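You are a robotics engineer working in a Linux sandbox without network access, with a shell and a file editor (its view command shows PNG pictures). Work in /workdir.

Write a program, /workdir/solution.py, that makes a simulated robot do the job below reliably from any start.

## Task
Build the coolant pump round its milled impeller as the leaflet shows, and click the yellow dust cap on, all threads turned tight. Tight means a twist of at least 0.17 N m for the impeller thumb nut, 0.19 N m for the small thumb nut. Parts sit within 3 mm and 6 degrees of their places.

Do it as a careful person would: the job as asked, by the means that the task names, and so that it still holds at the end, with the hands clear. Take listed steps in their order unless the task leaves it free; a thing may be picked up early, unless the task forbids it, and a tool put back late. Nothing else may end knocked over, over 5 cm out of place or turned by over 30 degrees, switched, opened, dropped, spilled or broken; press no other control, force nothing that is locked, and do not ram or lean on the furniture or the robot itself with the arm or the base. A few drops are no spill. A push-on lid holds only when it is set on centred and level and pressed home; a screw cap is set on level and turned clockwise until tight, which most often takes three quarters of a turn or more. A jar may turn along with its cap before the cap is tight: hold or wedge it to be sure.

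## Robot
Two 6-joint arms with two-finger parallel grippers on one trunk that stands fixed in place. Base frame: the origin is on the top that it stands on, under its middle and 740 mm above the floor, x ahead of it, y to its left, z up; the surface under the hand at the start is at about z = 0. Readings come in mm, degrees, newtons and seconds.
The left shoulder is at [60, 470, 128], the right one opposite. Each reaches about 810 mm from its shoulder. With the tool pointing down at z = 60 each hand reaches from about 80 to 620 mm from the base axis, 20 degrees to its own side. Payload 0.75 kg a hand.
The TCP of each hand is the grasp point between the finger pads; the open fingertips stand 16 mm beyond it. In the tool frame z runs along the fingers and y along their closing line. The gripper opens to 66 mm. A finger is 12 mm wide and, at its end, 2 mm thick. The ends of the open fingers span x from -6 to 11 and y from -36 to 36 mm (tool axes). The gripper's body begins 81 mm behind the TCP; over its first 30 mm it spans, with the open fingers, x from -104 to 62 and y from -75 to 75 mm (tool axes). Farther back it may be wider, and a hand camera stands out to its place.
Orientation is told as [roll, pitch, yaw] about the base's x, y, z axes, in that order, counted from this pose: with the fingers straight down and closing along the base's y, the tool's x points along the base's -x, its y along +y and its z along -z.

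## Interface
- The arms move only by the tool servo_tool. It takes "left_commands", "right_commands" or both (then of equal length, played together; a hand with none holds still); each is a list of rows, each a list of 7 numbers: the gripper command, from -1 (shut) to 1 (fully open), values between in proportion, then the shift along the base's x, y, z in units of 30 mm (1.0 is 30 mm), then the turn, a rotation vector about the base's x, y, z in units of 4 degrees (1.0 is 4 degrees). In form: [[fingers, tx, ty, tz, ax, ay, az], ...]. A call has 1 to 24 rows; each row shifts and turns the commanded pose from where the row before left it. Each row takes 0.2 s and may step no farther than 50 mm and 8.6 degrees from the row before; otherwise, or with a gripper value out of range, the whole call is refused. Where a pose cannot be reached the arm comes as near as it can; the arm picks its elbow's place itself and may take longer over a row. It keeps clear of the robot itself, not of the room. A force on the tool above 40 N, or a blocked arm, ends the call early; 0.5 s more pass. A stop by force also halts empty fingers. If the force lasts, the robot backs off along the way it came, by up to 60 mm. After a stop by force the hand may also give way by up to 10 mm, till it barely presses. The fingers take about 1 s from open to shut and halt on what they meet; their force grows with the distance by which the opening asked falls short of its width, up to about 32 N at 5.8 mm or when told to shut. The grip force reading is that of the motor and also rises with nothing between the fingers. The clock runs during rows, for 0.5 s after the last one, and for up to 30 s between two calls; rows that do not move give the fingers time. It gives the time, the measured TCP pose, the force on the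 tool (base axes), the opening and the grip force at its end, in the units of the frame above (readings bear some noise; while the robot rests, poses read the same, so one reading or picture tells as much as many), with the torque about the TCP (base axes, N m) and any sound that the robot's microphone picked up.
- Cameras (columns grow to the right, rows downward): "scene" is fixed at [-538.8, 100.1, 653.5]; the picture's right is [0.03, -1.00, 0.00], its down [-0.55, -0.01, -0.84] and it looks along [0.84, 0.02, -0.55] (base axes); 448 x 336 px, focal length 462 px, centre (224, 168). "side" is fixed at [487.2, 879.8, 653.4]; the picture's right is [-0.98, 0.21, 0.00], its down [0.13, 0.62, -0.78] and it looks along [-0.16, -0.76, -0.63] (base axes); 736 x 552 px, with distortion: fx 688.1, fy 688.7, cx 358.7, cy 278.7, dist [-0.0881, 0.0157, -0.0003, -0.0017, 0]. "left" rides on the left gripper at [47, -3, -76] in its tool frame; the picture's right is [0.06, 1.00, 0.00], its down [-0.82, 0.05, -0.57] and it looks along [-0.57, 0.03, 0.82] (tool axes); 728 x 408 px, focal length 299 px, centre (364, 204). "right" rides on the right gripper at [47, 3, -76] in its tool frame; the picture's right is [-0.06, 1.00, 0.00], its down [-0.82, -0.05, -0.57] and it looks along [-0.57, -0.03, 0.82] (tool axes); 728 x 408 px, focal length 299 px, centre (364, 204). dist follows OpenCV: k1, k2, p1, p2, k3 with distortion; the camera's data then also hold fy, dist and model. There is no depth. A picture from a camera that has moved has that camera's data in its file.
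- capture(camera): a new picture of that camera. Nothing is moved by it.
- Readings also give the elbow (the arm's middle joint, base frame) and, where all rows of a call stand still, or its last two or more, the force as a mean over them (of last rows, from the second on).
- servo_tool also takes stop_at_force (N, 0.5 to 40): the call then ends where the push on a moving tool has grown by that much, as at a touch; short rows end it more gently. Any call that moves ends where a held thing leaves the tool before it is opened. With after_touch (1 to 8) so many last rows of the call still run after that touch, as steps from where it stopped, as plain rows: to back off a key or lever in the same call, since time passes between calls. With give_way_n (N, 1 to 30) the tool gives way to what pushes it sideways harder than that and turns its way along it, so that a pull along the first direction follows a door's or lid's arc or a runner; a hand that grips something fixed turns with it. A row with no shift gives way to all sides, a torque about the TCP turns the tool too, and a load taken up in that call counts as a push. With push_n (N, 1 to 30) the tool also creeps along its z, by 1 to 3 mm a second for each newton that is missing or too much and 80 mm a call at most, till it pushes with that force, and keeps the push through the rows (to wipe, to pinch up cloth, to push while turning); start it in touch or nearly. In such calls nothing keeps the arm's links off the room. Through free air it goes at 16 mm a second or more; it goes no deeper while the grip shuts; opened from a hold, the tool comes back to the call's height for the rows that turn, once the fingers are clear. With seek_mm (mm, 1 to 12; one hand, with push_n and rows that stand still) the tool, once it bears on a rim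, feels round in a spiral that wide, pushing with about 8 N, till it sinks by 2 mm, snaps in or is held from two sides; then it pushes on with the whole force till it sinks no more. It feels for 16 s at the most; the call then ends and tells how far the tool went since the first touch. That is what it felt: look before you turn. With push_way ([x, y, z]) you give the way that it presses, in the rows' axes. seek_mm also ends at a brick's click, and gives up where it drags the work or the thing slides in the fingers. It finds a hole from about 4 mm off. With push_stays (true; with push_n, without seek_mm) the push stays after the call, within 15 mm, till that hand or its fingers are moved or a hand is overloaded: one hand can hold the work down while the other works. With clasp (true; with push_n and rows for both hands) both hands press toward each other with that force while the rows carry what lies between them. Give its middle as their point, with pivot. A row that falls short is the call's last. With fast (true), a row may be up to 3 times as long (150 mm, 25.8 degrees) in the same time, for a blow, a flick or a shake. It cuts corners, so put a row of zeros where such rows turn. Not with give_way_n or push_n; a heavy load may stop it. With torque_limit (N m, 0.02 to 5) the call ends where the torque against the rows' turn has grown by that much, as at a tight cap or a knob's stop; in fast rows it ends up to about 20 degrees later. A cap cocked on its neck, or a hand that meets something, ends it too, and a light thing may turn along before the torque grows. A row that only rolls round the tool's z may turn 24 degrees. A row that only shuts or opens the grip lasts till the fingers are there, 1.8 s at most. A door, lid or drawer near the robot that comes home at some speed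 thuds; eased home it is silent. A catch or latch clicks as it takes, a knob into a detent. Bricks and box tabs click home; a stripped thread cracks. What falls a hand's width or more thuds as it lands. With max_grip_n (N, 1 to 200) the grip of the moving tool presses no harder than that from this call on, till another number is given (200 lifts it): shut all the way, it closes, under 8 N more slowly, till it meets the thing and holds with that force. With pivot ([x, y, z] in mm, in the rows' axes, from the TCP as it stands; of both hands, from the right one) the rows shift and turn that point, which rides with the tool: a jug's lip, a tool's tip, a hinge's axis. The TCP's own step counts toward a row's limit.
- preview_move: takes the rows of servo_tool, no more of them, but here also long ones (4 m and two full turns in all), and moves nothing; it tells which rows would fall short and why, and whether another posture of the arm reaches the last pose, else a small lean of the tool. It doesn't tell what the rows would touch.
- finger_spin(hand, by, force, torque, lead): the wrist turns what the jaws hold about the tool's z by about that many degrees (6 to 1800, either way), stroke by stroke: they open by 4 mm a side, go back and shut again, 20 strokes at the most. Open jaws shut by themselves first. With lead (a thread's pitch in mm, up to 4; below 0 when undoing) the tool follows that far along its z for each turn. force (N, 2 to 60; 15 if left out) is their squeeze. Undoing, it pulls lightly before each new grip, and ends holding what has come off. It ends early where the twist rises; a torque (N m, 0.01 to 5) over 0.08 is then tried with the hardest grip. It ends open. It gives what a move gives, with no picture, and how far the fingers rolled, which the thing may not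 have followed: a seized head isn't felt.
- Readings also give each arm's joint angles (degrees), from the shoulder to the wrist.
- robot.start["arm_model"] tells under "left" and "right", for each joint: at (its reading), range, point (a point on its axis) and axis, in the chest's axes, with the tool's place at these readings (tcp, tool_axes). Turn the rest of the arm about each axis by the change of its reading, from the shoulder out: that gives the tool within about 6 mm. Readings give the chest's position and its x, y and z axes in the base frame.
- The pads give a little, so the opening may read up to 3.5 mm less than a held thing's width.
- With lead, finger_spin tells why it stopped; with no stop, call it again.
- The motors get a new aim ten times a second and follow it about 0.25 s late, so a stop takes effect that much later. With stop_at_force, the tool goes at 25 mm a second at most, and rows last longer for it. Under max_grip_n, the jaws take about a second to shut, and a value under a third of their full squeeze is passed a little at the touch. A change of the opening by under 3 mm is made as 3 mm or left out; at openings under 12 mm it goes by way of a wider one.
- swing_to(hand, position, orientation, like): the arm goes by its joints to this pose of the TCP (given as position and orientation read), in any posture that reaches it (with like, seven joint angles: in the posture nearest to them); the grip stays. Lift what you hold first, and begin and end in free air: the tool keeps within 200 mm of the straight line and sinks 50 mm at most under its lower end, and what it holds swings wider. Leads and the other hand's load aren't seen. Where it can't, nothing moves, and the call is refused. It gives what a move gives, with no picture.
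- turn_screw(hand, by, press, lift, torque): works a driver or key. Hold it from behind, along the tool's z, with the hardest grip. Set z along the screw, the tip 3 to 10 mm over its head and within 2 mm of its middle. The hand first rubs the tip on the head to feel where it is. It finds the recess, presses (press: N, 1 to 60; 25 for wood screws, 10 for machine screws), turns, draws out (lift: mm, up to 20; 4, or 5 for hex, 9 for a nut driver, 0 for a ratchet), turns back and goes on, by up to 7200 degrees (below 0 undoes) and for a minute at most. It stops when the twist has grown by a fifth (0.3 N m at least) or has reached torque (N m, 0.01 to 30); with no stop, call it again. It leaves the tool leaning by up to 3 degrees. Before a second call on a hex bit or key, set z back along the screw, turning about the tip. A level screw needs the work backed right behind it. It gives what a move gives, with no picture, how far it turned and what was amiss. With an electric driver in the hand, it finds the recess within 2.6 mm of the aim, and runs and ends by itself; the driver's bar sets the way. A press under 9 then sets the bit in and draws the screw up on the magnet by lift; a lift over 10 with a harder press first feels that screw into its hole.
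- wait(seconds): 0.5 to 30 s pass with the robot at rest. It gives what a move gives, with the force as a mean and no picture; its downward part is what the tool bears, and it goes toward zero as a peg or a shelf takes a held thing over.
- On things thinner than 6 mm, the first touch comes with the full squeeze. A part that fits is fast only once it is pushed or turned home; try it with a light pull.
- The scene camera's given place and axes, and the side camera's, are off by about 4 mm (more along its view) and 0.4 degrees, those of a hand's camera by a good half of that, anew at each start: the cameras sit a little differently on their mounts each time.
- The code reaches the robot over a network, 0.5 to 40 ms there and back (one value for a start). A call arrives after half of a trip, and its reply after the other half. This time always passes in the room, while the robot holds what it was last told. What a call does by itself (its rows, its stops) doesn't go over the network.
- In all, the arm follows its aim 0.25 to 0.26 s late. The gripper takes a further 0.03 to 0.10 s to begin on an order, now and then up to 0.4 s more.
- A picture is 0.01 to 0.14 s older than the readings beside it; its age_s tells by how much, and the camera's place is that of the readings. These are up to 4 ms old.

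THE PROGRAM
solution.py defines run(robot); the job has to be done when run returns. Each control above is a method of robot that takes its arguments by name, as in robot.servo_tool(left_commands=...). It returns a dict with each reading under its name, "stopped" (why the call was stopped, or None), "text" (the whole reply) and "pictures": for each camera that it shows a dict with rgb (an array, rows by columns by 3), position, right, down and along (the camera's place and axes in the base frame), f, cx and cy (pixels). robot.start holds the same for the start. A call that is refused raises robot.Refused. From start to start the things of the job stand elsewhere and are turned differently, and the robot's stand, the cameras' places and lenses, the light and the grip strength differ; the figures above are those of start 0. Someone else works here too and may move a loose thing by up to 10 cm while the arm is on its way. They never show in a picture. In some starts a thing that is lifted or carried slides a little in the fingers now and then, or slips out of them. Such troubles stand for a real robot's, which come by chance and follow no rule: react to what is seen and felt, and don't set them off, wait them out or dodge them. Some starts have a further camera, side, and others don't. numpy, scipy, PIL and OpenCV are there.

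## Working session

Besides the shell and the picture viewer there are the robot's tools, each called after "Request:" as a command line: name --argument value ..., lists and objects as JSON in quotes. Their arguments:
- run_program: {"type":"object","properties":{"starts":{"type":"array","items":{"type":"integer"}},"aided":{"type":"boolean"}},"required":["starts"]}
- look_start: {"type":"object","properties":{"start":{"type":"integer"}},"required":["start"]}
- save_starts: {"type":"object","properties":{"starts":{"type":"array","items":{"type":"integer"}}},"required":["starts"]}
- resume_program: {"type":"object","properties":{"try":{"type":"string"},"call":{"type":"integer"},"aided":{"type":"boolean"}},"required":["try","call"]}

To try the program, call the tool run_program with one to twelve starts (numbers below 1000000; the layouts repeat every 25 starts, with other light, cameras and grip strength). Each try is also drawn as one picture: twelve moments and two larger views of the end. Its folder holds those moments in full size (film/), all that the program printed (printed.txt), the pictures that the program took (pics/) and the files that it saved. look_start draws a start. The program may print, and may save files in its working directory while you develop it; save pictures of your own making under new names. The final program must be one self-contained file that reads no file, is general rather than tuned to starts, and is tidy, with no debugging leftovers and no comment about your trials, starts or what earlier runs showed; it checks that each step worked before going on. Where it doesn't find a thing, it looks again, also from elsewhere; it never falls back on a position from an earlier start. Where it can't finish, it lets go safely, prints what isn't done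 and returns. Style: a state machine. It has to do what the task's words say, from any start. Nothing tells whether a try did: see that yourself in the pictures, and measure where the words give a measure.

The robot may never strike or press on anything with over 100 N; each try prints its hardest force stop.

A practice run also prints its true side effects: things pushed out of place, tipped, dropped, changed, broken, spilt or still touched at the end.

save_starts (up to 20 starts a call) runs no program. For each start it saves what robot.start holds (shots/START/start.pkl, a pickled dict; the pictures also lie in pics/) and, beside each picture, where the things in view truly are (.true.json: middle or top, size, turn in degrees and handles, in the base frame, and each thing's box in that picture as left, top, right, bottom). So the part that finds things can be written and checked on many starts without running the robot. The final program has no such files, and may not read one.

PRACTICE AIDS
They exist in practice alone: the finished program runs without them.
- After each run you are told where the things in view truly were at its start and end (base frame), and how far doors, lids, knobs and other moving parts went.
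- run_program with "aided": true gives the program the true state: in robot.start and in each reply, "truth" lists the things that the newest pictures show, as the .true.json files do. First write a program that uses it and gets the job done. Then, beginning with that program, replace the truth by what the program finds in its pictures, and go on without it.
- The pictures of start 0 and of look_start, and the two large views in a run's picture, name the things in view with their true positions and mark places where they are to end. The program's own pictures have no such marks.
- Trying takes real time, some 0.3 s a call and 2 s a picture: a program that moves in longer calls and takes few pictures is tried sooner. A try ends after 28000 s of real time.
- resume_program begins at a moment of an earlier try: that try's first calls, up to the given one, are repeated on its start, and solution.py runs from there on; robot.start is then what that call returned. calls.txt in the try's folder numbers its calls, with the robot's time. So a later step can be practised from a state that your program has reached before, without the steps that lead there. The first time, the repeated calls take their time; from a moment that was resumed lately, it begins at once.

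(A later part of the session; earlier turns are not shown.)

```bash
cd /workdir; cat src/h_plan.py src/b_shape.py
```

```text
# ------------------------------------------------------------------ planning

class Step:
    """A part and its seat on the pedestal.

    entry is how far above the seat it first meets what guides it, and rest where it comes to lie by a push
    of that many newtons. A nut is turned down from there.
    """

    def __init__(self, kind, place, entry, turns=range(0, 360, 15), push=7, rest=0, pitch=0):
        self.kind, self.entry, self.push, self.rest, self.pitch = kind, entry, push, rest, pitch
        self.seats = [pose(place, rot_z(turn)) for turn in turns]


STEPS = [Step(SEAL, (0, 0, 40), SHAFT_TOP - 40, push=13),
         Step(SPACER, (0, 0, 49), SHAFT_TOP - 49),
         *(Step(PIN, polar(HOLE_CIRCLE, angle, 26), 14) for angle in HOLES),
         Step(IMPELLER, (0, 0, 58), SHAFT_TOP - 58, range(30, 390, 60)),
         Step(IMPELLER_NUT, (0, 0, 89), SHAFT_TOP - 89, push=6, rest=7, pitch=1.25),
         Step(CASING, (0, 0, 40), STUD_TOP - 40, [0]),
         Step(COVER, (0, 0, 80), STUD_TOP - 80, [0, 120, 240]),
         *(Step(NUT, polar(STUD_CIRCLE, angle, 88), STUD_TOP - 88, push=6, rest=6, pitch=1) for angle in STUDS),
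         Step(CAP, (0, 0, 108), 10, push=18)]

NEVER = 1e3     # the cost of what cannot be done


def tip_for(kind):
    """The point of the tool that is set on a part's axis or wall; nuts turn about the tool's own axis."""
    return TIP * [0, 1, 1] if kind in (NUT, IMPELLER_NUT) else TIP


def opening_for(kind):
    return min(kind.width + 21, Arm.OPEN)


def let_go_at(kind):
    """How wide the fingers open on the pedestal; inside the casing there is little room."""
    return kind.width + (5 if kind is CASING else 8)


def grasps(kind):
    """Tool poses in the part's frame, and how far each leans."""
    if kind is CASING:
        spots = [(polar(34, angle), angle + turn) for angle in range(0, 360, 60) for turn in (90, -90)]
    else:
        spots = [(np.zeros(3), turn) for turn in range(0, 360, 60 if kind is IMPELLER else 15)]
    leans, corner = ((0, -8, 8, -16), 0) if kind is CASING else ((0, -8, 8, -16, 16, -24, 24, -30), 1 / 13)
    poses = [pose(spot + UP * (kind.grip_z + abs(lean) * corner), rot_z(turn) @ DOWN @ rot([0, lean, 0])) @ pose(-tip_for(kind))
             for lean in leans for spot, turn in spots]
    return np.array(poses), np.repeat(np.abs(leans), len(spots))


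def distinct(poses):
    """The numbers of the poses that differ, and for each pose which of them it is."""
    _, first, back = np.unique(np.round(poses.reshape(-1, 16) + 1e-4, 2), axis=0, return_index=True, return_inverse=True)
    return first, back.ravel()


class Planner:
    """Chooses arms, grasps and places by their cost: for little room, a stretched elbow and a twisted wrist."""

    def __init__(self, arms, room):
        self.arms, self.room, self.banned = arms, room, []

    def costs(self, arm, poses, lifts, width, elbow, but=(), twist=0):
        """The cost of each tool pose, reached from the given offsets, with an elbow bent that far at least."""
        first, back = distinct(poses)
        ways = np.repeat(poses[first][:, None], lifts.shape[-2], 1)
        ways[..., :3, 3] += lifts[first] if lifts.ndim == 3 else lifts
        angles = arm.angles_for(ways)
        bend = angles[..., 2].min(1)
        possible = arm.allows(angles).all(1) & (bend > elbow)
        cost = np.full(len(ways), NEVER)
        if possible.any():
            room = self.room.clearance(arm, angles[possible].reshape(-1, 6), width, but, load=False)
            room = room.reshape(-1, ways.shape[1]).min(1)
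            at = angles[possible, 0]
            cost[possible] = (np.interp(room, (-3, -2.9, 0, 4, 15), (NEVER, 20, 8, 3, 0)) + np.maximum(60 - bend[possible], 0) ** 2 / 25
                              + np.abs(at[:, 5] - twist) / 50 + np.maximum(np.abs(at[:, 5]) - 140, 0) / 3 + np.abs(at[:, 3]) / 10)
        for other, T in self.banned:
            if other is arm:
                cost[norm((ways[:, 0] - T)[:, :3] * [40, 40, 40, 1], axis=(1, 2)) < 12] = NEVER
        return cost[back]

    def edges_in_view(self, arm, kind, grips, poses):
        """How much of the pedestal the camera sees past a part, for each grip of it and each pose of the tool."""
        picture, pedestal = arm.mounted(copy.copy(arm.view), kind.width), self.room.pedestal
        return np.array([picture.visible_edges(pedestal.kind.shape, inverse(T @ arm.mount) @ pedestal.T,
                                               [(kind.shape, inverse(grip @ arm.mount))])[4].sum()
                         for grip, T in zip(grips, poses)])

    def seat_costs(self, arm, step, grips, elbow=44):
        """For each pose of the tool in the part's frame, the cost of setting the part on each of its seats."""
        poses = (self.room.pedestal.T @ np.array(step.seats) @ grips[:, None]).reshape(-1, 4, 4)
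        lifts = np.outer((0, 12, step.entry + 30), UP)
        cost = self.costs(arm, poses, lifts, let_go_at(step.kind), elbow, twist=-60 * (step.pitch > 0))
        able = np.flatnonzero(cost < NEVER)
        if len(able):
            first, back = distinct(poses[able])
            edges = self.edges_in_view(arm, step.kind, grips[able[first] // len(step.seats)],
                                       pose(UP * (step.entry + 5)) @ poses[able[first]])
            cost[able] += np.interp(edges, (10, 20, 35), (25, 6, 0))[back]
        return cost.reshape(len(grips), -1)

    def overview(self, arm, T):
        """A pose near T from which an arm sees much of the pedestal past its load."""
        sight_line = (T @ arm.mount)[:3, 2] * [1, 1, 0]
        poses = [shifted(T, UP * up - sight_line / norm(sight_line) * back) for back in (0, 30, 60, 90) for up in (0, 30)]
        poses = [T] + [arm.pose_at(angles) for angles in self.in_the_clear(arm, poses[1:], 10)]
        edges = self.edges_in_view(arm, arm.load.kind, [inverse(arm.held)] * len(poses), poses)
        note("  overview", edges, level=1)  #dbg
        return poses[np.minimum(edges, 40).argmax()]

    def plan(self, thing, step, present=None):
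        """The arm and the grasp for a thing, and whether they bring it to its seat or only to a better place."""
        kind, best = thing.kind, (NEVER, None)
        grips, leans = grasps(kind)
        but = [other for other in self.room.things if other is thing or thing.in_holder and other.kind is HOLDER]
        for arm in self.arms:
            poses = thing.T @ grips
            lifts = -poses[:, None, :3, 2] * np.array([0, 15, kind.height - kind.grip_z + 40])[:, None]
            fetch = self.costs(arm, poses, lifts, opening_for(kind), 38, but) + (leans / 8) ** 2
            if arm is present:
                fetch += np.minimum(norm(poses[:, :3, :3] - arm.pose[:3, :3], axis=(1, 2)) * 8, 2.5) - 4
            direct = fetch + self.seat_costs(arm, step, grips).min(1) + NEVER * (leans > 0) * (step.pitch > 0)
            for cost, straight in ((direct, True), (fetch + (60 if kind is PIN else 30), False)):
                if cost.min() < best[0] and cost.min() < NEVER / 2:
                    best = cost.min(), (arm, grips[cost.argmin()], straight)
        return best

    def resting_place(self, arm, step):
        """A free, level pose for an arm's load, from where an upright hand can take it to its seat."""
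        room, kind = self.room, step.kind
        grips, leans = grasps(kind)
        builder = min(self.arms, key=lambda other: self.seat_costs(other, step, grips[leans == 0]).min())
        free = cv2.distanceTransform(room.bare.astype(np.uint8), cv2.DIST_L2, 5) * room.CELL - kind.radius
        cells, free = room.CELLS[free > 10], free[free > 10]
        free = np.minimum(free + 15, room.gap(cells[:, None] + UP * 15, np.array([kind.radius])))
        cost = np.interp(free, (15, 30, 55), (NEVER, 8, 0)) + norm(cells[:, :2] - room.pedestal.T[:2, 3], axis=1) / 100
        for other in (arm, builder):
            cost += np.interp(norm(cells[:, :2] - other.linkage.shoulder[:2], axis=1), (150, 230, 500, 580, 640), (50, 0, 0, 12, 50))
        best = (NEVER, None)
        for i in np.argsort(cost)[:12]:
            places = np.array([pose(cells[i], rot_z(turn)) for turn in range(0, 360, 15)])
            total = cost[i] + self.costs(arm, places @ inverse(arm.held), np.outer((0, 20, 60), UP), kind.width + 16, 38)
            total += self.costs(builder, places[0] @ grips[leans == 0], np.outer((0, 20, 60), UP), opening_for(kind), 42).min()
            best = min(best, (total.min(), places[total.argmin()]), key=lambda choice: choice[0])
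        return best[1]

    def in_the_clear(self, arm, poses, least=40):
        """The angles of those poses that an arm can take with room to spare."""
        angles = arm.angles_for(np.array(poses))
        angles = angles[arm.allows(angles) & (angles[:, 2] > 38)]
        return angles[self.room.clearance(arm, angles, arm.OPEN) > least] if len(angles) else angles

    def hover(self, arm, thing, T):
        """Angles from which the camera sees all of a thing that is to be gripped at pose T."""
        kind = thing.kind
        wide, back = (45 if kind is PIN else kind.radius), kind.height - kind.grip_z + 45
        poses = [T @ pose([side * wide, 0, -back - far * wide]) for side, far in ((0.5, 0.8), (0, 0.8), (0.5, 0), (0, 0))]
        return [*self.in_the_clear(arm, poses, 15), arm.angles_for(poses[-1])][0]

    def round_shoulder(self, arm, radius, angle, height, twist=0):
        """An upright tool pose; the angle counts from straight ahead toward the other arm."""
        angle *= -np.sign(arm.linkage.shoulder[1])
        return pose(arm.linkage.shoulder * [1, 1, 0] + polar(radius, angle, height), rot_z(angle + twist) @ DOWN)

    def parking(self, arm):
        poses = [self.round_shoulder(arm, radius, angle, 250) for radius in (210, 170) for angle in (45, 65, 85, 105)]
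        return [*self.in_the_clear(arm, poses), arm.angles_for(poses[-1])][0]

    def pedestal_views(self, arm):
        """Angles from which an arm's camera sees the pedestal, from different sides."""
        middle = self.room.pedestal.T[:3, 3]
        way = bearing(middle - arm.linkage.shoulder)
        middle = middle - polar(max(norm((middle - arm.linkage.shoulder)[:2]) - 510, 0), way)
        return self.in_the_clear(arm, [pose(middle - polar(60, way + turn) + UP * height, rot_z(way + turn) @ DOWN)
                                       for turn, height in ((0, 185), (70, 185), (-70, 185), (-35, 230), (35, 230), (0, 260))], 25)

    def lookout(self, hints):
        """The arm and the angles from which most is seen of what has not been searched, above all near the hints."""
        cells = self.room.CELLS[::2, ::2][~self.room.searched[::2, ::2]]
        cells = cells[self.room.gap(cells[:, None] + UP, np.zeros(1)) > 5]
        interest = sum(weight * np.exp(-(norm(cells[:, :2] - place[:2], axis=1) / spread) ** 2) for place, spread, weight in hints)
        best = (0.5, None, None)
        for arm in self.arms:
            picture = copy.copy(arm.view)
            poses = [self.round_shoulder(arm, radius, angle, 230, twist) for radius in (220, 340, 460)
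                     for angle in range(-25, 140, 20) for twist in range(-150, 151, 60)]
            for angles in self.in_the_clear(arm, poses):
                picture.camera = arm.pose_at(angles) @ arm.mount
                gain = interest[self.room.in_view(picture, cells, 0.75)].sum() / (1 + np.abs(angles - arm.angles).max() / 400)
                best = max(best, (gain, arm, angles), key=lambda choice: choice[0])
        return best[1:]


# -------------------------------------------------------------------- shapes

class Shape:
    """The edges that a part shows, and the solids that hide them. z is up, z = 0 its foot."""

    def __init__(self):
        self.points = np.zeros((0, 3))
        self.tangents = np.zeros((0, 3))
        self.weights = np.zeros(0)
        self.walls = np.zeros((0, 6))       # x, y, z, radius, side, weight of a round wall's outline
        self.cylinders = []                 # x, y, outer radius, bore radius, foot, top
        self.boxes = []                     # x, y, turn, half length, half width, foot, top

    def _edge(self, points, tangents, weight):
        self.points = np.vstack([self.points, points])
        self.tangents = np.vstack([self.tangents, tangents])
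        self.weights = np.r_[self.weights, np.full(len(points), weight)]

    def line(self, a, b, count, weight=1.0):
        a, b = np.array(a, float), np.array(b, float)
        along = (np.arange(count)[:, None] + 0.5) / count
        self._edge(a + (b - a) * along, np.tile((b - a) / norm(b - a), (count, 1)), weight)

    def outline(self, corners, count, weight=1.0):
        for a, b in zip(corners, corners[1:] + corners[:1]):
            self.line(a, b, count, weight)

    def circle(self, centre, radius, z, count, weight=1.0, arc=(0, 360)):
        a = np.radians(arc[0] + (arc[1] - arc[0]) * (np.arange(count) + 0.5) / count)
        ring = np.c_[np.cos(a), np.sin(a), 0 * a]
        self._edge([centre[0], centre[1], z] + radius * ring, np.cross(UP, ring), weight)

    def wall(self, centre, radius, foot, top, count, weight=1.0, bore=0.0):
        heights = foot + (top - foot) * (np.arange(count) + 0.5) / max(count, 1)
        rows = [[centre[0], centre[1], z, radius, side, weight] for z in heights for side in (-1, 1)]
        self.walls = np.vstack([self.walls, *rows])
        self.cylinders.append((centre[0], centre[1], radius, bore, foot, top))

    def box(self, centre, turn, half_length, half_width, foot, top):
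        self.boxes.append((centre[0], centre[1], turn, half_length, half_width, foot, top))

    def joined(self, other, turn=0.0, lift=0.0, at=(0, 0), weight=1.0):
        """This shape with another one standing on it."""
        T = pose([at[0], at[1], lift], rot_z(turn))
        both = Shape()
        both.points = np.vstack([self.points, carry(T, other.points)])
        both.tangents = np.vstack([self.tangents, other.tangents @ T[:3, :3].T])
        both.weights = np.r_[self.weights, other.weights * weight]
        walls = np.c_[carry(T, other.walls[:, :3]), other.walls[:, 3:] * [1, 1, weight]]
        both.walls = np.vstack([self.walls, walls])
        both.cylinders = self.cylinders + [(*carry(T, [x, y, 0])[:2], r, bore, z0 + lift, z1 + lift)
                                           for x, y, r, bore, z0, z1 in other.cylinders]
        both.boxes = self.boxes + [(*carry(T, [x, y, 0])[:2], a + turn, hx, hy, z0 + lift, z1 + lift)
                                   for x, y, a, hx, hy, z0, z1 in other.boxes]
        return both

    def edges(self, eye):
        """Points, tangents and weights of all edges, with the outlines as seen from eye."""
        centre, radius, side = self.walls[:, :3], self.walls[:, 3], self.walls[:, 4]
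        offset = eye[:2] - centre[:, :2]
        distance = np.maximum(norm(offset, axis=1), 1e-6)
        a = np.arctan2(offset[:, 1], offset[:, 0]) + side * np.arccos(np.minimum(radius / distance, 1))
        rim = centre + radius[:, None] * np.c_[np.cos(a), np.sin(a), 0 * a]
        return (np.vstack([self.points, rim]), np.vstack([self.tangents, np.tile(UP, (len(rim), 1))]),
                np.r_[self.weights, self.walls[:, 5] * (distance > 1.5 * radius)])

    def hides(self, points, eye, margin=-0.25):
        """Which points lie behind a solid, grown by margin, as seen from eye."""
        ray = eye - points
        ray[np.abs(ray) < 1e-9] = 1e-9
        hidden = np.zeros(len(points), bool)

        def span(start, slope, low, high):
            a, b = (low - margin - start) / slope, (high + margin - start) / slope
            return np.maximum(np.minimum(a, b), 0), np.minimum(np.maximum(a, b), 1)

        flat = ray[:, :2]
        for x, y, radius, bore, foot, top in self.cylinders:
            t0, t1 = span(points[:, 2], ray[:, 2], foot, top)
            start = points[:, :2] - (x, y)
            nearest = np.clip(-(start * flat).sum(1) / (flat * flat).sum(1), t0, t1)
            r0, r1, least = (norm(start + flat * t[:, None], axis=1) for t in (t0, t1, nearest))
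            hidden |= (t1 > t0) & (least < radius + margin) & (np.maximum(r0, r1) > bore - margin)
        for x, y, turn, half_length, half_width, foot, top in self.boxes:
            axes = rot_z(turn)
            start, slope = (points - (x, y, 0)) @ axes, ray @ axes + 1e-12
            spans = [span(start[:, i], slope[:, i], low, high) for i, (low, high) in
                     enumerate([(-half_length, half_length), (-half_width, half_width), (foot, top)])]
            hidden |= np.min([s[1] for s in spans], 0) > np.max([s[0] for s in spans], 0)
        return hidden

    def gap(self, points):
        """How far each point lies from the nearest solid."""
        x, y, z = np.moveaxis(points, -1, 0)
        least = np.full(x.shape, 1e4)

        def outside(*beyond):
            return np.sqrt(sum(np.maximum(d, 0) ** 2 for d in beyond)) + np.minimum(np.max(beyond, 0), 0)

        for cx, cy, radius, bore, foot, top in self.cylinders:
            r = np.hypot(x - cx, y - cy)
            across = np.maximum(r - radius, bore - r) if bore else r - radius
            least = np.minimum(least, outside(across, np.maximum(foot - z, z - top)))
        for cx, cy, turn, half_length, half_width, foot, top in self.boxes:
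            c, s, _ = polar(1, turn)
            u, v = c * (x - cx) + s * (y - cy), c * (y - cy) - s * (x - cx)
            least = np.minimum(least, outside(abs(u) - half_length, abs(v) - half_width, np.maximum(foot - z, z - top)))
        return least
```

```bash
cd /workdir; cat src/d_vision.py; cat dev/lg dev/ed.py dev/ck.py dev/jl.py dev/lib.py
```

```text
# -------------------------------------------------------------------- vision

class Picture:
    """One camera picture, with the means to fit shapes to it. Poses here are in the camera's frame."""

    BINS = 8

    def __init__(self, data):
        self.rgb = np.ascontiguousarray(data["rgb"][:, :, :3], np.uint8)
        self.height, self.width = self.rgb.shape[:2]
        self.focal = np.array([data["f"], data.get("fy", data["f"])])
        self.centre = np.array([data["cx"], data["cy"]]) - 0.5
        if data.get("dist") is not None:
            K = np.diag([*self.focal, 1.0])
            K[:2, 2] = self.centre
            self.rgb = cv2.undistort(self.rgb, K, np.array(data["dist"], float))
        axes = np.array([data["right"], data["down"], data["along"]], float).T
        self.camera = pose(data["position"], Rotation.from_matrix(axes).as_matrix())
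        self.doubt = (5, 0.5, 0.5)      # how far the table's height and its two tilts may differ as seen from there
        self.free = np.ones((self.height, self.width), np.uint8)
        lab = cv2.cvtColor(self.rgb.astype(np.float32) / 255, cv2.COLOR_RGB2Lab)
        self.tone = np.dstack([cv2.GaussianBlur(lab[:, :, 0], (0, 0), 0.5),
                               1.5 * cv2.GaussianBlur(lab[:, :, 1:], (0, 0), 0.8)])
        self._edge_maps = self._colours = None

    def project(self, points):
        return points[..., :2] / np.maximum(points[..., 2:], 1.0) * self.focal + self.centre

    def ray(self, pixel):
        return np.r_[(np.asarray(pixel, float) - self.centre) / self.focal, 1.0]

    def on_plane(self, pixel, z):
        """Where the ray of a pixel meets the level plane at height z."""
        ray = self.camera[:3, :3] @ self.ray(pixel)
        return self.camera[:3, 3] + ray * (z - self.camera[2, 3]) / min(ray[2], -1e-3)

    def scale_at(self, points):
        """Pixels a mm at points of the room."""
        return self.focal[0] / np.maximum(carry(inverse(self.camera), points)[..., 2], 60)

    def shows(self, pixels, border=2):
        u, v = np.round(pixels).astype(int).T
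        inside = (u >= border) & (v >= border) & (u < self.width - border) & (v < self.height - border)
        return inside & (self.free[np.clip(v, 0, self.height - 1), np.clip(u, 0, self.width - 1)] > 0)

    @staticmethod
    def sample(image, pixels):
        pixels = np.asarray(pixels, np.float32)
        return cv2.remap(image, pixels[..., 0], pixels[..., 1], cv2.INTER_LINEAR, borderMode=cv2.BORDER_REPLICATE)

    @property
    def colours(self):
        """Each pixel's colour by name, told from how it differs from the wooden table's."""
        if self._colours is None:
            logs = np.log(cv2.GaussianBlur(self.rgb.astype(np.float32), (0, 0), 0.7) + 12)
            tones = logs.mean(2), logs[..., 0] - logs[..., 1], logs[..., 2] - logs[..., 1]
            wood = (tones[0] > 4.1) & (abs(tones[1] - 0.26) < 0.19) & (abs(tones[2] + 0.32) < 0.24) & (self.free > 0)
            light, red, blue = (tone - np.median(tone[wood] if wood.any() else tone) for tone in tones)
            grey = (blue - red > 0.15) | (red < -0.085)
            self._colours = np.select(
                [(red < -0.2) & (blue > 0.42) | (red < -0.3) & (blue > 0.2), (red < -0.27) & (blue > -0.1), (blue < -0.13) & (red < 0.12),
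                 grey & (light < -0.4) | (light < -1.0), grey], [BLUE, GREEN, YELLOW, BLACK, WHITE], TABLE).astype(np.uint8)
        return self._colours

    def colours_at(self, pixels):
        """The colours at those pixels that the picture shows."""
        u, v = np.round(pixels[self.shows(pixels, 0)]).astype(int).T
        return self.colours[v, u]

    def visible_edges(self, shape, T, screens=(), clip=True):
        """Edge points of a shape that nothing hides: their numbers, places, pixels, normals and weights."""
        eye = inverse(T)[:3, 3]
        points, tangents, weights = shape.edges(eye)
        seen = carry(T, points)
        pixels = self.project(seen)
        keep = (weights > 0) & (seen[:, 2] > 15) & ~shape.hides(points, eye)
        if clip:
            keep &= self.shows(pixels)
        for other, U in screens:
            back = inverse(U)
            keep &= ~other.hides(carry(back, seen), back[:3, 3], margin=1.0)
        along = self.project(seen + 0.1 * tangents @ T[:3, :3].T) - pixels
        along /= np.maximum(norm(along, axis=1, keepdims=True), 1e-9)
        normals = np.c_[-along[:, 1], along[:, 0]]
        return np.flatnonzero(keep), points[keep], pixels[keep], normals[keep], weights[keep]

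    def find_edges(self, pixels, normals, reach):
        """Along each normal, the offset, strength and brightness step of the likeliest edge."""
        steps = np.arange(-np.ceil(reach) - 1, np.ceil(reach) + 1.01, 0.5)
        line = pixels[:, None] + normals[:, None] * steps[None, :, None]
        side = np.c_[normals[:, 1], -normals[:, 0]][:, None]
        profile = sum(self.sample(self.tone, line + k * side) for k in (-0.8, 0, 0.8)) / 3
        change = profile[:, 2:] - profile[:, :-2]
        slope = norm(change, axis=2)
        before, middle, after = slope[:, :-2], slope[:, 1:-1], slope[:, 2:]
        worth = middle * ((middle >= before) & (middle >= after)) * np.exp(-0.5 * (steps[2:-2] / reach) ** 2)
        rows, best = np.arange(len(pixels)), worth.argmax(1)
        before, middle, after = before[rows, best], middle[rows, best], after[rows, best]
        offset = steps[2:-2][best] + 0.25 * np.clip((after - before) / np.maximum(2 * middle - before - after, 1e-6), -1, 1)
        strength = np.where(worth[rows, best] > 0, middle, 0)
        return offset, strength, change[rows, best + 1, 0] / np.maximum(middle, 1e-6)

    def fit(self, shape, T, spread, reaches=(4, 2.5, 1.5, 1.5), screens=(), axes=np.eye(3)):
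        """Moves a shape from T till its edges lie on the picture's.

        spread is how far it may lie from T: three shifts and three turns, in a frame where it has the given axes.
        """
        change = block_diag(axes, axes, 1)
        stiffness = change.T @ np.diag(1 / np.r_[spread, 0.25] ** 2) @ change
        prior, glow, result = T, 0.0, Fit(T, 0.0, 0, stiffness[:6, :6])
        for reach in reaches:
            _, points, pixels, normals, weights = self.visible_edges(shape, T, screens)
            if len(points) < 8:
                return Fit(T, 0.0, 0, stiffness[:6, :6])
            offset, strength, brighter = self.find_edges(pixels, normals, reach)
            found = pixels + normals * offset[:, None]
            trust = weights * strength ** 2 / (strength ** 2 + 3.0 ** 2)
            for scale in (reach / 2, reach / 3, reach / 4):
                seen = carry(T, points)
                now = self.project(seen)
                miss = ((found - now) * normals).sum(1) + glow * brighter
                pull = np.c_[normals * self.focal, -((now - self.centre) * normals).sum(1)] / seen[:, 2:] @ T[:3, :3]
                J = np.c_[pull, np.cross(points, pull) * np.pi / 180, -brighter]
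                w = trust / (1 + (miss / scale) ** 2) ** 2 / 0.5 ** 2
                H = J.T @ (J * w[:, None]) + stiffness
                step = np.linalg.solve(H, J.T @ (w * miss) - stiffness @ np.r_[step_between(prior, T), glow])
                T, glow = nudge(T, step), glow + step[6]
            hit = trust * np.exp(-0.5 * (miss / 0.7) ** 2)
            result = Fit(T, hit.sum() / weights.sum(), weights.sum(), np.linalg.inv(np.linalg.inv(H)[:6, :6]))
        return result

    def edge_maps(self):
        """For each direction, how much of an edge runs that way at or near each pixel."""
        if self._edge_maps is None:
            gx, gy = (cv2.Sobel(self.tone, cv2.CV_32F, *d, scale=1 / 8) for d in ((1, 0), (0, 1)))
            xx, xy, yy = (gx * gx).sum(2), (gx * gy).sum(2), (gy * gy).sum(2)
            maps = []
            for a in np.arange(self.BINS) * np.pi / self.BINS:
                c, s = np.float32(np.cos(a)), np.float32(np.sin(a))
                across = np.maximum(c * c * xx + 2 * c * s * xy + s * s * yy, 0)
                clean = np.maximum(across - 3 * (xx + yy - across), 0)
                maps.append(cv2.GaussianBlur(clean / (clean + 3.0 ** 2), (0, 0), 1.0))
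            maps = np.array(maps)
            self._edge_maps = np.where(self.free > 0, maps, np.float32(0.15))
        return self._edge_maps

    def slide(self, shape, T, reach, screens=()):
        """Slides a shape in its own x-y plane, by up to reach pixels, to where most edges agree."""
        _, points, pixels, normals, weights = self.visible_edges(shape, T, screens, clip=False)
        if len(points) < 8:
            return 0.0, T
        maps = self.edge_maps()
        bins = np.round(np.arctan2(normals[:, 1], normals[:, 0]) / np.pi * self.BINS).astype(int) % self.BINS
        reach = int(reach)
        total = np.full((2 * reach + 1, 2 * reach + 1), 0.15 * weights.sum(), np.float32)
        for (u, v), k, weight in zip(np.round(pixels).astype(int) - reach, bins, weights):
            u0, v0, u1, v1 = max(u, 0), max(v, 0), min(u + 2 * reach + 1, self.width), min(v + 2 * reach + 1, self.height)
            if u1 > u0 and v1 > v0:
                total[v0 - v:v1 - v, u0 - u:u1 - u] += weight * (maps[k, v0:v1, u0:u1] - 0.15)
        dv, du = np.unravel_index(total.argmax(), total.shape)
        inside = self.shows(pixels, 0)
        middle = carry(T, points[inside].mean(0) if inside.any() else points.mean(0))
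        ray = self.ray(self.project(middle) + (du - reach, dv - reach))
        facing = ray @ T[:3, 2]
        if facing * (middle @ T[:3, 2]) <= 1e-3:
            return 0.0, T
        return float(total.max() / weights.sum()), shifted(T, ray * (middle @ T[:3, 2]) / facing - middle)

    def search(self, shape, T, spread, reach, turns=(0,), screens=(), tries=3):
        """The best fit of a shape that lies up to reach pixels from T, turned by one of turns."""
        starts = sorted((self.slide(shape, T @ pose(axes=rot_z(turn)), reach, screens) for turn in turns),
                        key=lambda start: -start[0])
        return max((self.fit(shape, U, spread, screens=screens) for _, U in starts[:tries]), key=lambda f: f.worth)


class Fit:
    """A fitted pose, the share and the number of edge points that bear it out, and its sureness."""

    def __init__(self, T, share, count, information):
        self.T, self.share, self.count, self.information = T, share, count, information
        self.worth = share * count / (count + 15)


#!/bin/bash
# lg run level [grep-from] 
awk -v L=${2:-0} '$1<=L || $1 !~ /^-?[0-9]$/ {sub(/^-?[0-9] /,""); print}' /workdir/runs/$1/log.txt | cut -c1-${W:-200}
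def sub(f,a,b,n=1):
    f='/workdir/'+f
    s=open(f).read(); assert s.count(a)>=1,(f,a); assert n==0 or s.count(a)==n,(f,a,s.count(a)); open(f,'w').write(s.replace(a,b))
import sys; sys.path.insert(0,'/workdir/dev')
from lib import *
class _U(pickle.Unpickler):
    def persistent_load(s,p):
        if p[0]=='robot': return None
        if p[0]=='step': return STEPS[p[1]]
        if p[0]=='kind': return [k for k in list(globals().values()) if isinstance(k,Kind) and k.name==p[1]][0]
        return globals()[p[1]]
    def find_class(s,m,n):
        import lib
        if hasattr(lib,n) and not m.startswith(('numpy','collections','builtins')): return getattr(lib,n)
        return super().find_class(m,n)
def ck(run,n): return _U(open(f'/workdir/runs/{run}/ck_{n}.pkl','rb')).load()
import sys; sys.path.insert(0,'/workdir/dev')
from ck import *
run,a,b=sys.argv[1],int(sys.argv[2]),int(sys.argv[3])
cks=sorted(int(f.split('_')[-1][:-4]) for f in glob.glob(f'/workdir/runs/{run}/ck_*.pkl')); n0=max(k for k in cks if k<=max(a,int(sys.argv[4]) if len(sys.argv)>4 else a))
_,tr,job,name=ck(run,n0); arms={x.hand:x for x in job.arms}; print(name,n0)
S=inverse(job.pedestal.T@job.seat) if job.seat is not None else np.eye(4)
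np.set_printoptions(precision=2,formatter={'float':lambda x:'%6.2f'%x})
for n,h,old,new,start,ang,told,trim,droop,F,rows in pickle.load(open(f'/workdir/runs/{run}/joints.pkl','rb')):
    if a<=n<=b:
        A=arms[h]; R=rot_z(ang[0]).T@inverse(S)[:3,:3]
        tip=R@carry(S@A.pose_at(ang),[0,0,15.5]); atip=R@carry(S@A.pose_at(new-droop),[0,0,15.5])
        print(n,h[0],'%2d'%rows,'d_aim',(new-old)[:5],'j6 %4.0f'%ang[5],'slack',((new-droop-ang)/A.play(ang))[:5],'tip',tip,'aim',atip,'F',rot_z(ang[0]).T@F)
print(ang)
import sys,glob,pickle,json,time
sys.path.insert(0,'/workdir/tmp')
for _f in sorted(glob.glob('/workdir/src/*.py')): exec(compile(open(_f).read(),_f,'exec'))
np.set_printoptions(suppress=True,precision=2,linewidth=190)
from mont import mont
exec(open('/workdir/dev/lib_dbg.py').read())
def overlay(pic,items,s=2,box=None,gam=1.):
    im=cv2.resize(pic.rgb[:,:,::-1],None,fx=s,fy=s,interpolation=cv2.INTER_CUBIC)
    if gam!=1: im=cv2.convertScaleAbs((im/255.)**gam*255)
    for it in items:
        sh,T=it[:2]; scr=it[2] if len(it)>2 else ()
        _,P,uv,n,w=pic.visible_edges(sh,T,scr)
        if not len(uv): continue
        off,st,br=pic.find_edges(uv,n,1.5)
        for p,o,t in zip(uv,off,st):
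            cv2.circle(im,tuple(int(x) for x in np.round(((p+.5)*s-.5)*16)),int(16*max(1,s/3)),(0,255,0) if abs(o)<.8 and t>3 else (0,0,255),-1,cv2.LINE_AA,4)
    if box: im=im[int(box[1]*s):int(box[3]*s),int(box[0]*s):int(box[2]*s)]
    return im
def read_pose(r,h): return pose(r[h+'_position'],Rotation.from_euler('xyz',r[h+'_orientation'],degrees=True).as_matrix()@DOWN)
def shape_fit(make,par,free,views,rounds=6,reach=(3,2,1.5,1.5,1.5,1.5),spread=(30,30,30,8,8,8),sig=2.,verbose=True):
    """views: list of [pic,T,extra]; joint GN over shape params and poses"""
    par=dict(par); p0=dict(par)
    for it in range(rounds):
        A=np.eye(len(free))/sig**2; bb=np.array([(p0[k]-par[k])/sig**2 for k in free]); sc=[]
        for v in views:
            pic=v[0]; ex=v[2:] ; sh=make(par,*ex)
            f=pic.fit(sh,v[1],spread,reaches=(reach[min(it,len(reach)-1)],)); v[1]=T=f.T; sc.append(f.share)
            idx,P,uv,n,w=pic.visible_edges(sh,T); r=reach[min(it,len(reach)-1)]
            if len(idx)<8: continue
            off,st,br=pic.find_edges(uv,n,r); eye=inverse(T)[:3,3]
            Js=[]
            for k in free:
                P2=make({**par,k:par[k]+.01},*ex).edges(eye)[0][idx]; Js.append(((pic.project(carry(T,P2))-uv)*n).sum(1)/.01)
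            Jp=[((pic.project(carry(nudge(T,np.eye(6)[i]*.01),P))-uv)*n).sum(1)/.01 for i in range(6)]+[-br]
            Js=np.array(Js).T; Jp=np.array(Jp).T
            W=w*st**2/(st**2+9)/(1+(off/(r/2.5))**2)**2/.25
            Hp=Jp.T@(Jp*W[:,None])+np.diag(1/np.r_[spread,.25]**2); C=Js.T@(Jp*W[:,None]); Hi=np.linalg.inv(Hp)
            A+=Js.T@(Js*W[:,None])-C@Hi@C.T; bb+=Js.T@(W*off)-C@Hi@(Jp.T@(W*off))
        d=np.linalg.solve(A,bb)
        for k,x in zip(free,d): par[k]+=x
    if verbose:
        sd=np.sqrt(np.diag(np.linalg.inv(A)))
        print('share',np.round(sc,2)); print(', '.join(f'{k}={par[k]:.2f}±{s:.2f}' for k,s in zip(free,sd)))
    return par
KINDS={'shaft seal':SEAL,'bronze spacer':SPACER,'milled impeller':IMPELLER,'dowel pin':PIN,'pump casing':CASING,'inlet cover':COVER,'impeller thumb nut':IMPELLER_NUT,'dust cap':CAP,'small thumb nut':NUT,'dowel holder':HOLDER}
def judge(thing,truth,tol=30):
    c=[(norm(np.array(t['centre'][:2])-thing.T[:2,3]),t['name']) for t in truth if t['name'] in KINDS and t['name']!='dowel pin']
    d,n=min(c); return ('ok' if KINDS[n] is thing.kind else n) if d<tol else 'none',d
def cams(run): return {c['n']:c for c in pickle.load(open(f'/workdir/runs/{run}/cams.pkl','rb'))}
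def load_pic(run,n,cam=None):
    fs=sorted([f for f in glob.glob(f'/workdir/runs/{run}/pics/*.png') if f.endswith(('left.png','right.png'))],key=lambda f:int(f.split('/')[-1].split('_')[0])); C=list(cams(run)); f=fs[len(fs)-len(C)+C.index(n)]; d=json.load(open(f[:-4]+'.json')); d['rgb']=cv2.imread(f)[:,:,::-1]; p=Picture(d); c=cams(run).get(n)
    if c and cam in (None,c['hand']):
        p.camera,p.doubt=c['camera'],c['doubt']; cov=np.zeros_like(p.free)
        for o in finger_outlines(c['width']): cv2.fillPoly(cov,[np.round(p.project(carry(inverse(c['mount']),o))).astype(np.int32)],1)
        p.free=1-cv2.dilate(cov,np.ones((7,7),np.uint8))
    return p,c
```

```bash
cd /workdir; dev/lg 019_start103 1 | grep -n "== screw" ; W=220 dev/lg 019_start103 1 | awk '/== align small/{c++} c>=2' | head -120
```

```text
200:[292] == screw impeller thumb nut t=306
292:[460] == screw small thumb nut t=517
344:[564] == screw small thumb nut t=664
382:[640] == screw small thumb nut t=776
[548] == align small thumb nut t=0
[548]   overview [ 78.   84.7 100.9 109.5 128.4 144.8 130.  127.8]
[551]   load share 0.71 [ 0.  -0.   0.3 -0.8 -0.2 -0. ] w 24.10
[551]   pedestal True share 0.70 n 80 [ 1.9  0.   1.2  0.1 -0.9  0.2]
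[556]   pedestal True share 0.66 n 57 [ 1.4  0.3  0.4  0.3 -0.8  0.2]
[558]   load share 0.75 [-0.  -0.   0.1 -0.4 -0.  -0. ] w 24.10
[560]   off 2 [-0.  -0.2  0.6] [ 0.5 -0.2 -0.5]
[560] == insert small thumb nut t=0
[564]   lower 3.00 [ 0.7 -0.3  0.3] [4.0, -7.7, 15.0]
[564] == screw small thumb nut t=664
[565]   stroke 277 tip [-0.2  0.1 10.6] j6 150 w 24.1 Tq 0.05 [-1.4, -0.5, 5.9] [ 1.8  1.   0.7  3.3 -1.2  1. ]
[570]   stroke 577 tip [1.2 0.4 7.1] j6 149 w 24.1 Tq 0.02 [0.4, -0.6, 3.7] [ 1.8  0.6  0.2  1.2 -0.5  3.4]
[575]   stroke 876 tip [0.9 0.3 5.7] j6 149 w 23.8 Tq 0.01 [-4.2, 7.0, -0.5] [ 1.5  0.5  0.  -1.2  0.2  2.6]
[578]   recentre [ 2.5 -0.7  5.7]
[581]   stroke 1175 tip [1.  0.4 7.4] j6 149 w 23.4 Tq 0.00 [-4.3, 6.1, 0.1] [ 2.3  0.8 -0.6  0.1 -1.1  3.1]
[586]   stroke 1473 tip [-0.1  0.1  7.1] j6 149 w 23.4 Tq 0.05 [-2.8, 3.8, 1.2] [-0.3  0.6 -0.3  1.  -0.7  1.8]
[591]   stroke 1772 tip [-0.2  0.4  6.8] j6 149 w 23.4 Tq 0.04 [-4.7, 8.0, -0.8] [ 0.   0.5  0.   0.5 -1.3  1. ]
[596]   stroke 2071 tip [-0.2  0.4  6.3] j6 149 w 23.4 Tq 0.03 [-0.7, 2.1, 0.0] [ 0.3  0.4  0.  -0.2 -0.8  3.2]
[602]   stroke 2185 tip [-0.   0.3  5.9] j6 -36 w 23.4 Tq -0.16 [-2.8, 5.6, -3.4] [ 1.2  1.1  0.6  0.9 -1.  -1. ]
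[603]   tighten j6 -35.8 Tq 0.288
[604]   tighten j6 -33.1 Tq 0.299
[604] == release small thumb nut t=737
[607] == check small thumb nut t=740
[608]   pedestal True share 0.53 n 121 [-0.  -0.  -1.   0.2 -0.3 -0.3]
[608]  CHECK small thumb nut share 0.84 n 55 [ 0.5  0.6  0.3 -0.1  0.6  0. ] seat 0.84 others 0.35
[608]    truth small thumb nut [-45.3 -26.9  96. ] [88.0, 104.0] tilt 0 ped [276.0, 50.0] -135.00
[608] == next_step small thumb nut t=0
[608] == find small thumb nut t=0
[608] == approach small thumb nut t=0
[608]  plan right lean 0 direct True cost 13 [ 51.8 -20.7 154.2  -2.3  46.7  -7.1] [ 165.5 -341.5    0.6]
[612]   sees small-nut 165,-342 0.76/1.9
[612]  plan right lean 0 direct True cost 9 [ 51.8 -20.9 154.2  -2.2  46.8  -7.1] [ 165.2 -341.9    0.9]
[613] == pick small thumb nut t=0
[617]   spot share 0.78 [ 0.2 -0.2  0.4  0.1 -0.1  0. ]
[621]   at grasp [-0.1  0.9  0.   0.4 -0.4  1. ]
[623]   load share 0.82 [-0.2 -0.3 -0.   0.3 -0.1  0. ] w 24.10
[625]   load share 0.83 [ 0.   0.  -0.   0.1 -0.   0. ] w 24.10
[625] == align small thumb nut t=0
[625]   overview [67.6]
[628]   load first 0.73 other 0.76 [ 0.2  0.4 -0.8 -0.3  0.4 -0.1]
[628]   load share 0.73 [ 0.   0.1  0.   0.5 -0.3  0. ] w 24.10
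[628]   pedestal True share 0.69 n 65 [ 1.1 -0.4 -2.  -0.4 -0.8  0.5]
[633]   pedestal True share 0.71 n 56 [ 0.8 -0.5 -1.3 -0.3 -0.5  0. ]
[635]   load share 0.74 [ 0.1  0.2 -0.1  0.5 -0.3  0. ] w 24.10
[637]   off 2 [-0.4 -0.6 -5.7] [ 0.6  0.7 -0.5]
[637] == insert small thumb nut t=0
[640]   lower 3.00 [-0.4 -0.5  1.2] [5.9, 17.9, 10.5]
[640] == screw small thumb nut t=776
[641]   stroke 270 tip [-0.1  0.4 14. ] j6 150 w 24.1 Tq 0.08 [-1.7, -8.0, -6.6] [-0.8 -0.1  0.5 -0.  -0.6  1. ]
[644]   recentre [2.2 2.9 3.8]
[647]   stroke 569 tip [-2.   1.4  4.4] j6 150 w 24.1 Tq 0.07 [-2.2, -6.7, 1.6] [ 0.1  0.3 -0.2 -1.1 -2.3  1. ]
[650]   recentre [0.1 3.1 9.6]
[653]   stroke 869 tip [-1.1  1.5  0.7] j6 150 w 23.8 Tq 0.05 [-4.7, -18.9, -0.5] [ 1.   0.3 -0.6 -0.3 -1.1  1.5]
[656]   stopped: stopped in row 14 (right hand): the arm was blocked (hand on something outside); the commanded pose is now the measured one
[656]   recentre [-8.6  0.8 12.7]
[659]   stroke 869 tip [-6.5 -2.3 -0.2] j6 -89 w 0.0 Tq 0.04 [0.0, 3.7, 1.3] [ 0.2  0.7  1.5 -1.3 -1.  -1. ]
[659] Trouble: the fingers have lost the small thumb nut
[659] == recover small thumb nut t=810
[661] == check small thumb nut t=813
[662]   pedestal False share 0.16 n 113 [ 6.   6.5 -0.2 -0.  -0.4 -0.5]
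[665]   pedestal False share 0.16 n 194 [12.9 -7.5 -0.6 -0.1 -1.  -6.7]
[667]   pedestal False share 0.17 n 168 [  1.7 -12.7  -1.7   0.   -1.2   0.2]
[670]   pedestal False share 0.18 n 158 [  1.2 -14.1  -2.3   0.5  -0.5   2. ]
[670] == find small thumb nut t=0
[670] == search small thumb nut t=0
[673]   sees dust-cap -41,-148 0.40/0.3
[673]   sees dowel-holder 145,-116 0.81/0.6, dust-cap -44,-160 0.75/0.7, small-nut 322,174 0.57/0.5
[673] == find small thumb nut t=0
[673] == approach small thumb nut t=0
[673]  plan left lean 0 direct True cost 2 [-48.7  18.  106.4   0.7  55.8  30.9] [322.3 174.2   2. ]
[675]   sees 
[675] == find small thumb nut t=0
[675] == search small thumb nut t=0
[678]   sees dust-cap -41,-148 0.40/0.3
[678]   sees dowel-holder 144,-116 0.83/0.6, dust-cap -44,-160 0.74/0.7, small-nut 322,174 0.57/0.5
[678] == find small thumb nut t=0
[678] == approach small thumb nut t=0
[678]  plan left lean 0 direct True cost 2 [-48.7  18.  106.4   0.7  55.8  30.9] [322.4 174.1   2. ]
[680]   sees 
[680] == find small thumb nut t=0
[680] == search small thumb nut t=0
[683]   sees dust-cap -41,-148 0.41/0.3
[683]   sees dowel-holder 144,-116 0.82/0.6, dust-cap -45,-160 0.74/0.7, small-nut 323,174 0.56/0.5
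[683] == find small thumb nut t=0
[683] == approach small thumb nut t=0
[683]  plan left lean 0 direct True cost 2 [-48.7  18.  106.4   0.7  55.8  30.9] [322.5 174.2   1.9]
[685]   sees 
[685] == find small thumb nut t=0
[685] == search small thumb nut t=0
[688]   sees dust-cap -41,-148 0.41/0.3
[688]   sees dowel-holder 145,-116 0.82/0.6, dust-cap -44,-160 0.73/0.7, small-nut 322,174 0.57/0.5
[688] == find small thumb nut t=0
[688] == approach small thumb nut t=0
[688]  plan left lean 0 direct True cost 2 [-48.7  18.  106.4   0.7  55.8  30.9] [322.4 174.2   1.9]
[690]   sees 
[690] == find small thumb nut t=0
[690] == search small thumb nut t=0
[693]   sees dust-cap -41,-148 0.40/0.3
[693]   sees dowel-holder 144,-116 0.83/0.6, dust-cap -45,-160 0.74/0.7, small-nut 322,174 0.58/0.5
[693] == find small thumb nut t=0
[693] == approach small thumb nut t=0
[693]  plan left lean 0 direct True cost 2 [-48.7  18.  106.4   0.7  55.8  30.9] [322.4 174.1   2. ]
[695]   sees 
[695] == find small thumb nut t=0
[695] == search small thumb nut t=0
[698]   sees dust-cap -41,-148 0.40/0.3
[698]   sees dowel-holder 144,-116 0.82/0.6, dust-cap -45,-160 0.73/0.7, small-nut 322,174 0.56/0.5
[698] == find small thumb nut t=0
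[698] == approach small thumb nut t=0
[698]  plan left lean 0 direct True cost 2 [-48.8  18.  106.4   0.7  55.8  30.8] [322.  173.9   1.9]
[700]   sees 
[700] == find small thumb nut t=0
[700] == search small thumb nut t=0
[700] Giving up: finding the small thumb nut has failed 6 times
[703] Not done: small thumb nut, dust cap
```

```bash
cd /workdir; ls runs/019_start103 | head -30; sed -n 1,12p runs/019_start103/calls.txt | cut -c1-300
```

```text
calls.txt
cams.pkl
ck_0.pkl
ck_110.pkl
ck_111.pkl
ck_114.pkl
ck_126.pkl
ck_137.pkl
ck_146.pkl
ck_147.pkl
ck_151.pkl
ck_163.pkl
ck_174.pkl
ck_184.pkl
ck_185.pkl
ck_191.pkl
ck_203.pkl
ck_21.pkl
ck_214.pkl
ck_230.pkl
ck_231.pkl
ck_234.pkl
ck_245.pkl
ck_25.pkl
ck_254.pkl
ck_266.pkl
ck_278.pkl
ck_289.pkl
ck_292.pkl
ck_338.pkl
1 1.9 s swing_to
2 4.1 s servo_tool
3 4.8 s swing_to
4 8.8 s servo_tool
5 8.8 s capture
6 8.9 s capture
7 13.6 s servo_tool
8 13.7 s capture
9 16.7 s servo_tool
10 16.7 s capture
11 21.4 s servo_tool
12 22.3 s servo_tool
```

```bash
cd /workdir; for r in runs/018_* runs/019_*; do echo "-- $r"; awk '/== (pick|align|set_down)/{st=$3" "$4" "$5" "$6} /load share/ && $1==0 {print st, $0}' $r/log.txt | cut -c1-170; done
```

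```text
-- runs/018_start0
== align impeller t=0 0 [209]   load share 0.73 [ 0.2  0.  -3.8  0.7  0.   0.4] w 18.20
-- runs/018_start16
== pick bronze spacer 0 [82]   load share 0.86 [-0.9  1.   2.5 -2.2 -1.5  0.1] w 19.80
-- runs/018_start2
== pick dowel pin 0 [152]   load share 0.64 [-0.2 -0.3  2.4  2.2 -2.5  0.1] w 6.40
-- runs/018_start23
-- runs/019_start103
== align inlet cover 0 [403]   load share 0.69 [-0.4  0.3 -3.9  0.5  0.6  7.5] w 34.30
-- runs/019_start104
== align impeller t=0 0 [204]   load share 0.80 [-0.2  0.2 -2.8  1.   0.7  0.5] w 18.20
== align inlet cover 0 [375]   load share 0.83 [ 0.1 -0.  -3.  -0.1 -0.1 -2.9] w 34.20
== align inlet cover 0 [386]   load share 0.79 [ 2.5  2.9  4.6  1.3 -3.1  0.1] w 34.40
== align small thumb 0 [581]   load share 0.81 [-0.2 -0.3 -2.2 -2.6  2.7  0. ] w 23.20
-- runs/019_start109
== align dust cap 0 [768]   load share 0.81 [ 0.  -0.2 -0.6 -2.9  0.3  0.1] w 40.20
-- runs/019_start110
-- runs/019_start116
== align bronze spacer 0 [84]   load share 0.87 [-1.1  1.7  3.5 -1.  -1.  -0. ] w 19.80
== align dowel pin 0 [135]   load share 0.69 [ 1.8 -4.  -1.3 -2.8 -1.3  0.2] w 6.70
-- runs/019_start123
== align inlet cover 0 [391]   load share 0.88 [ 0.  -0.  -3.9 -0.1  0.1  4.3] w 34.20
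```

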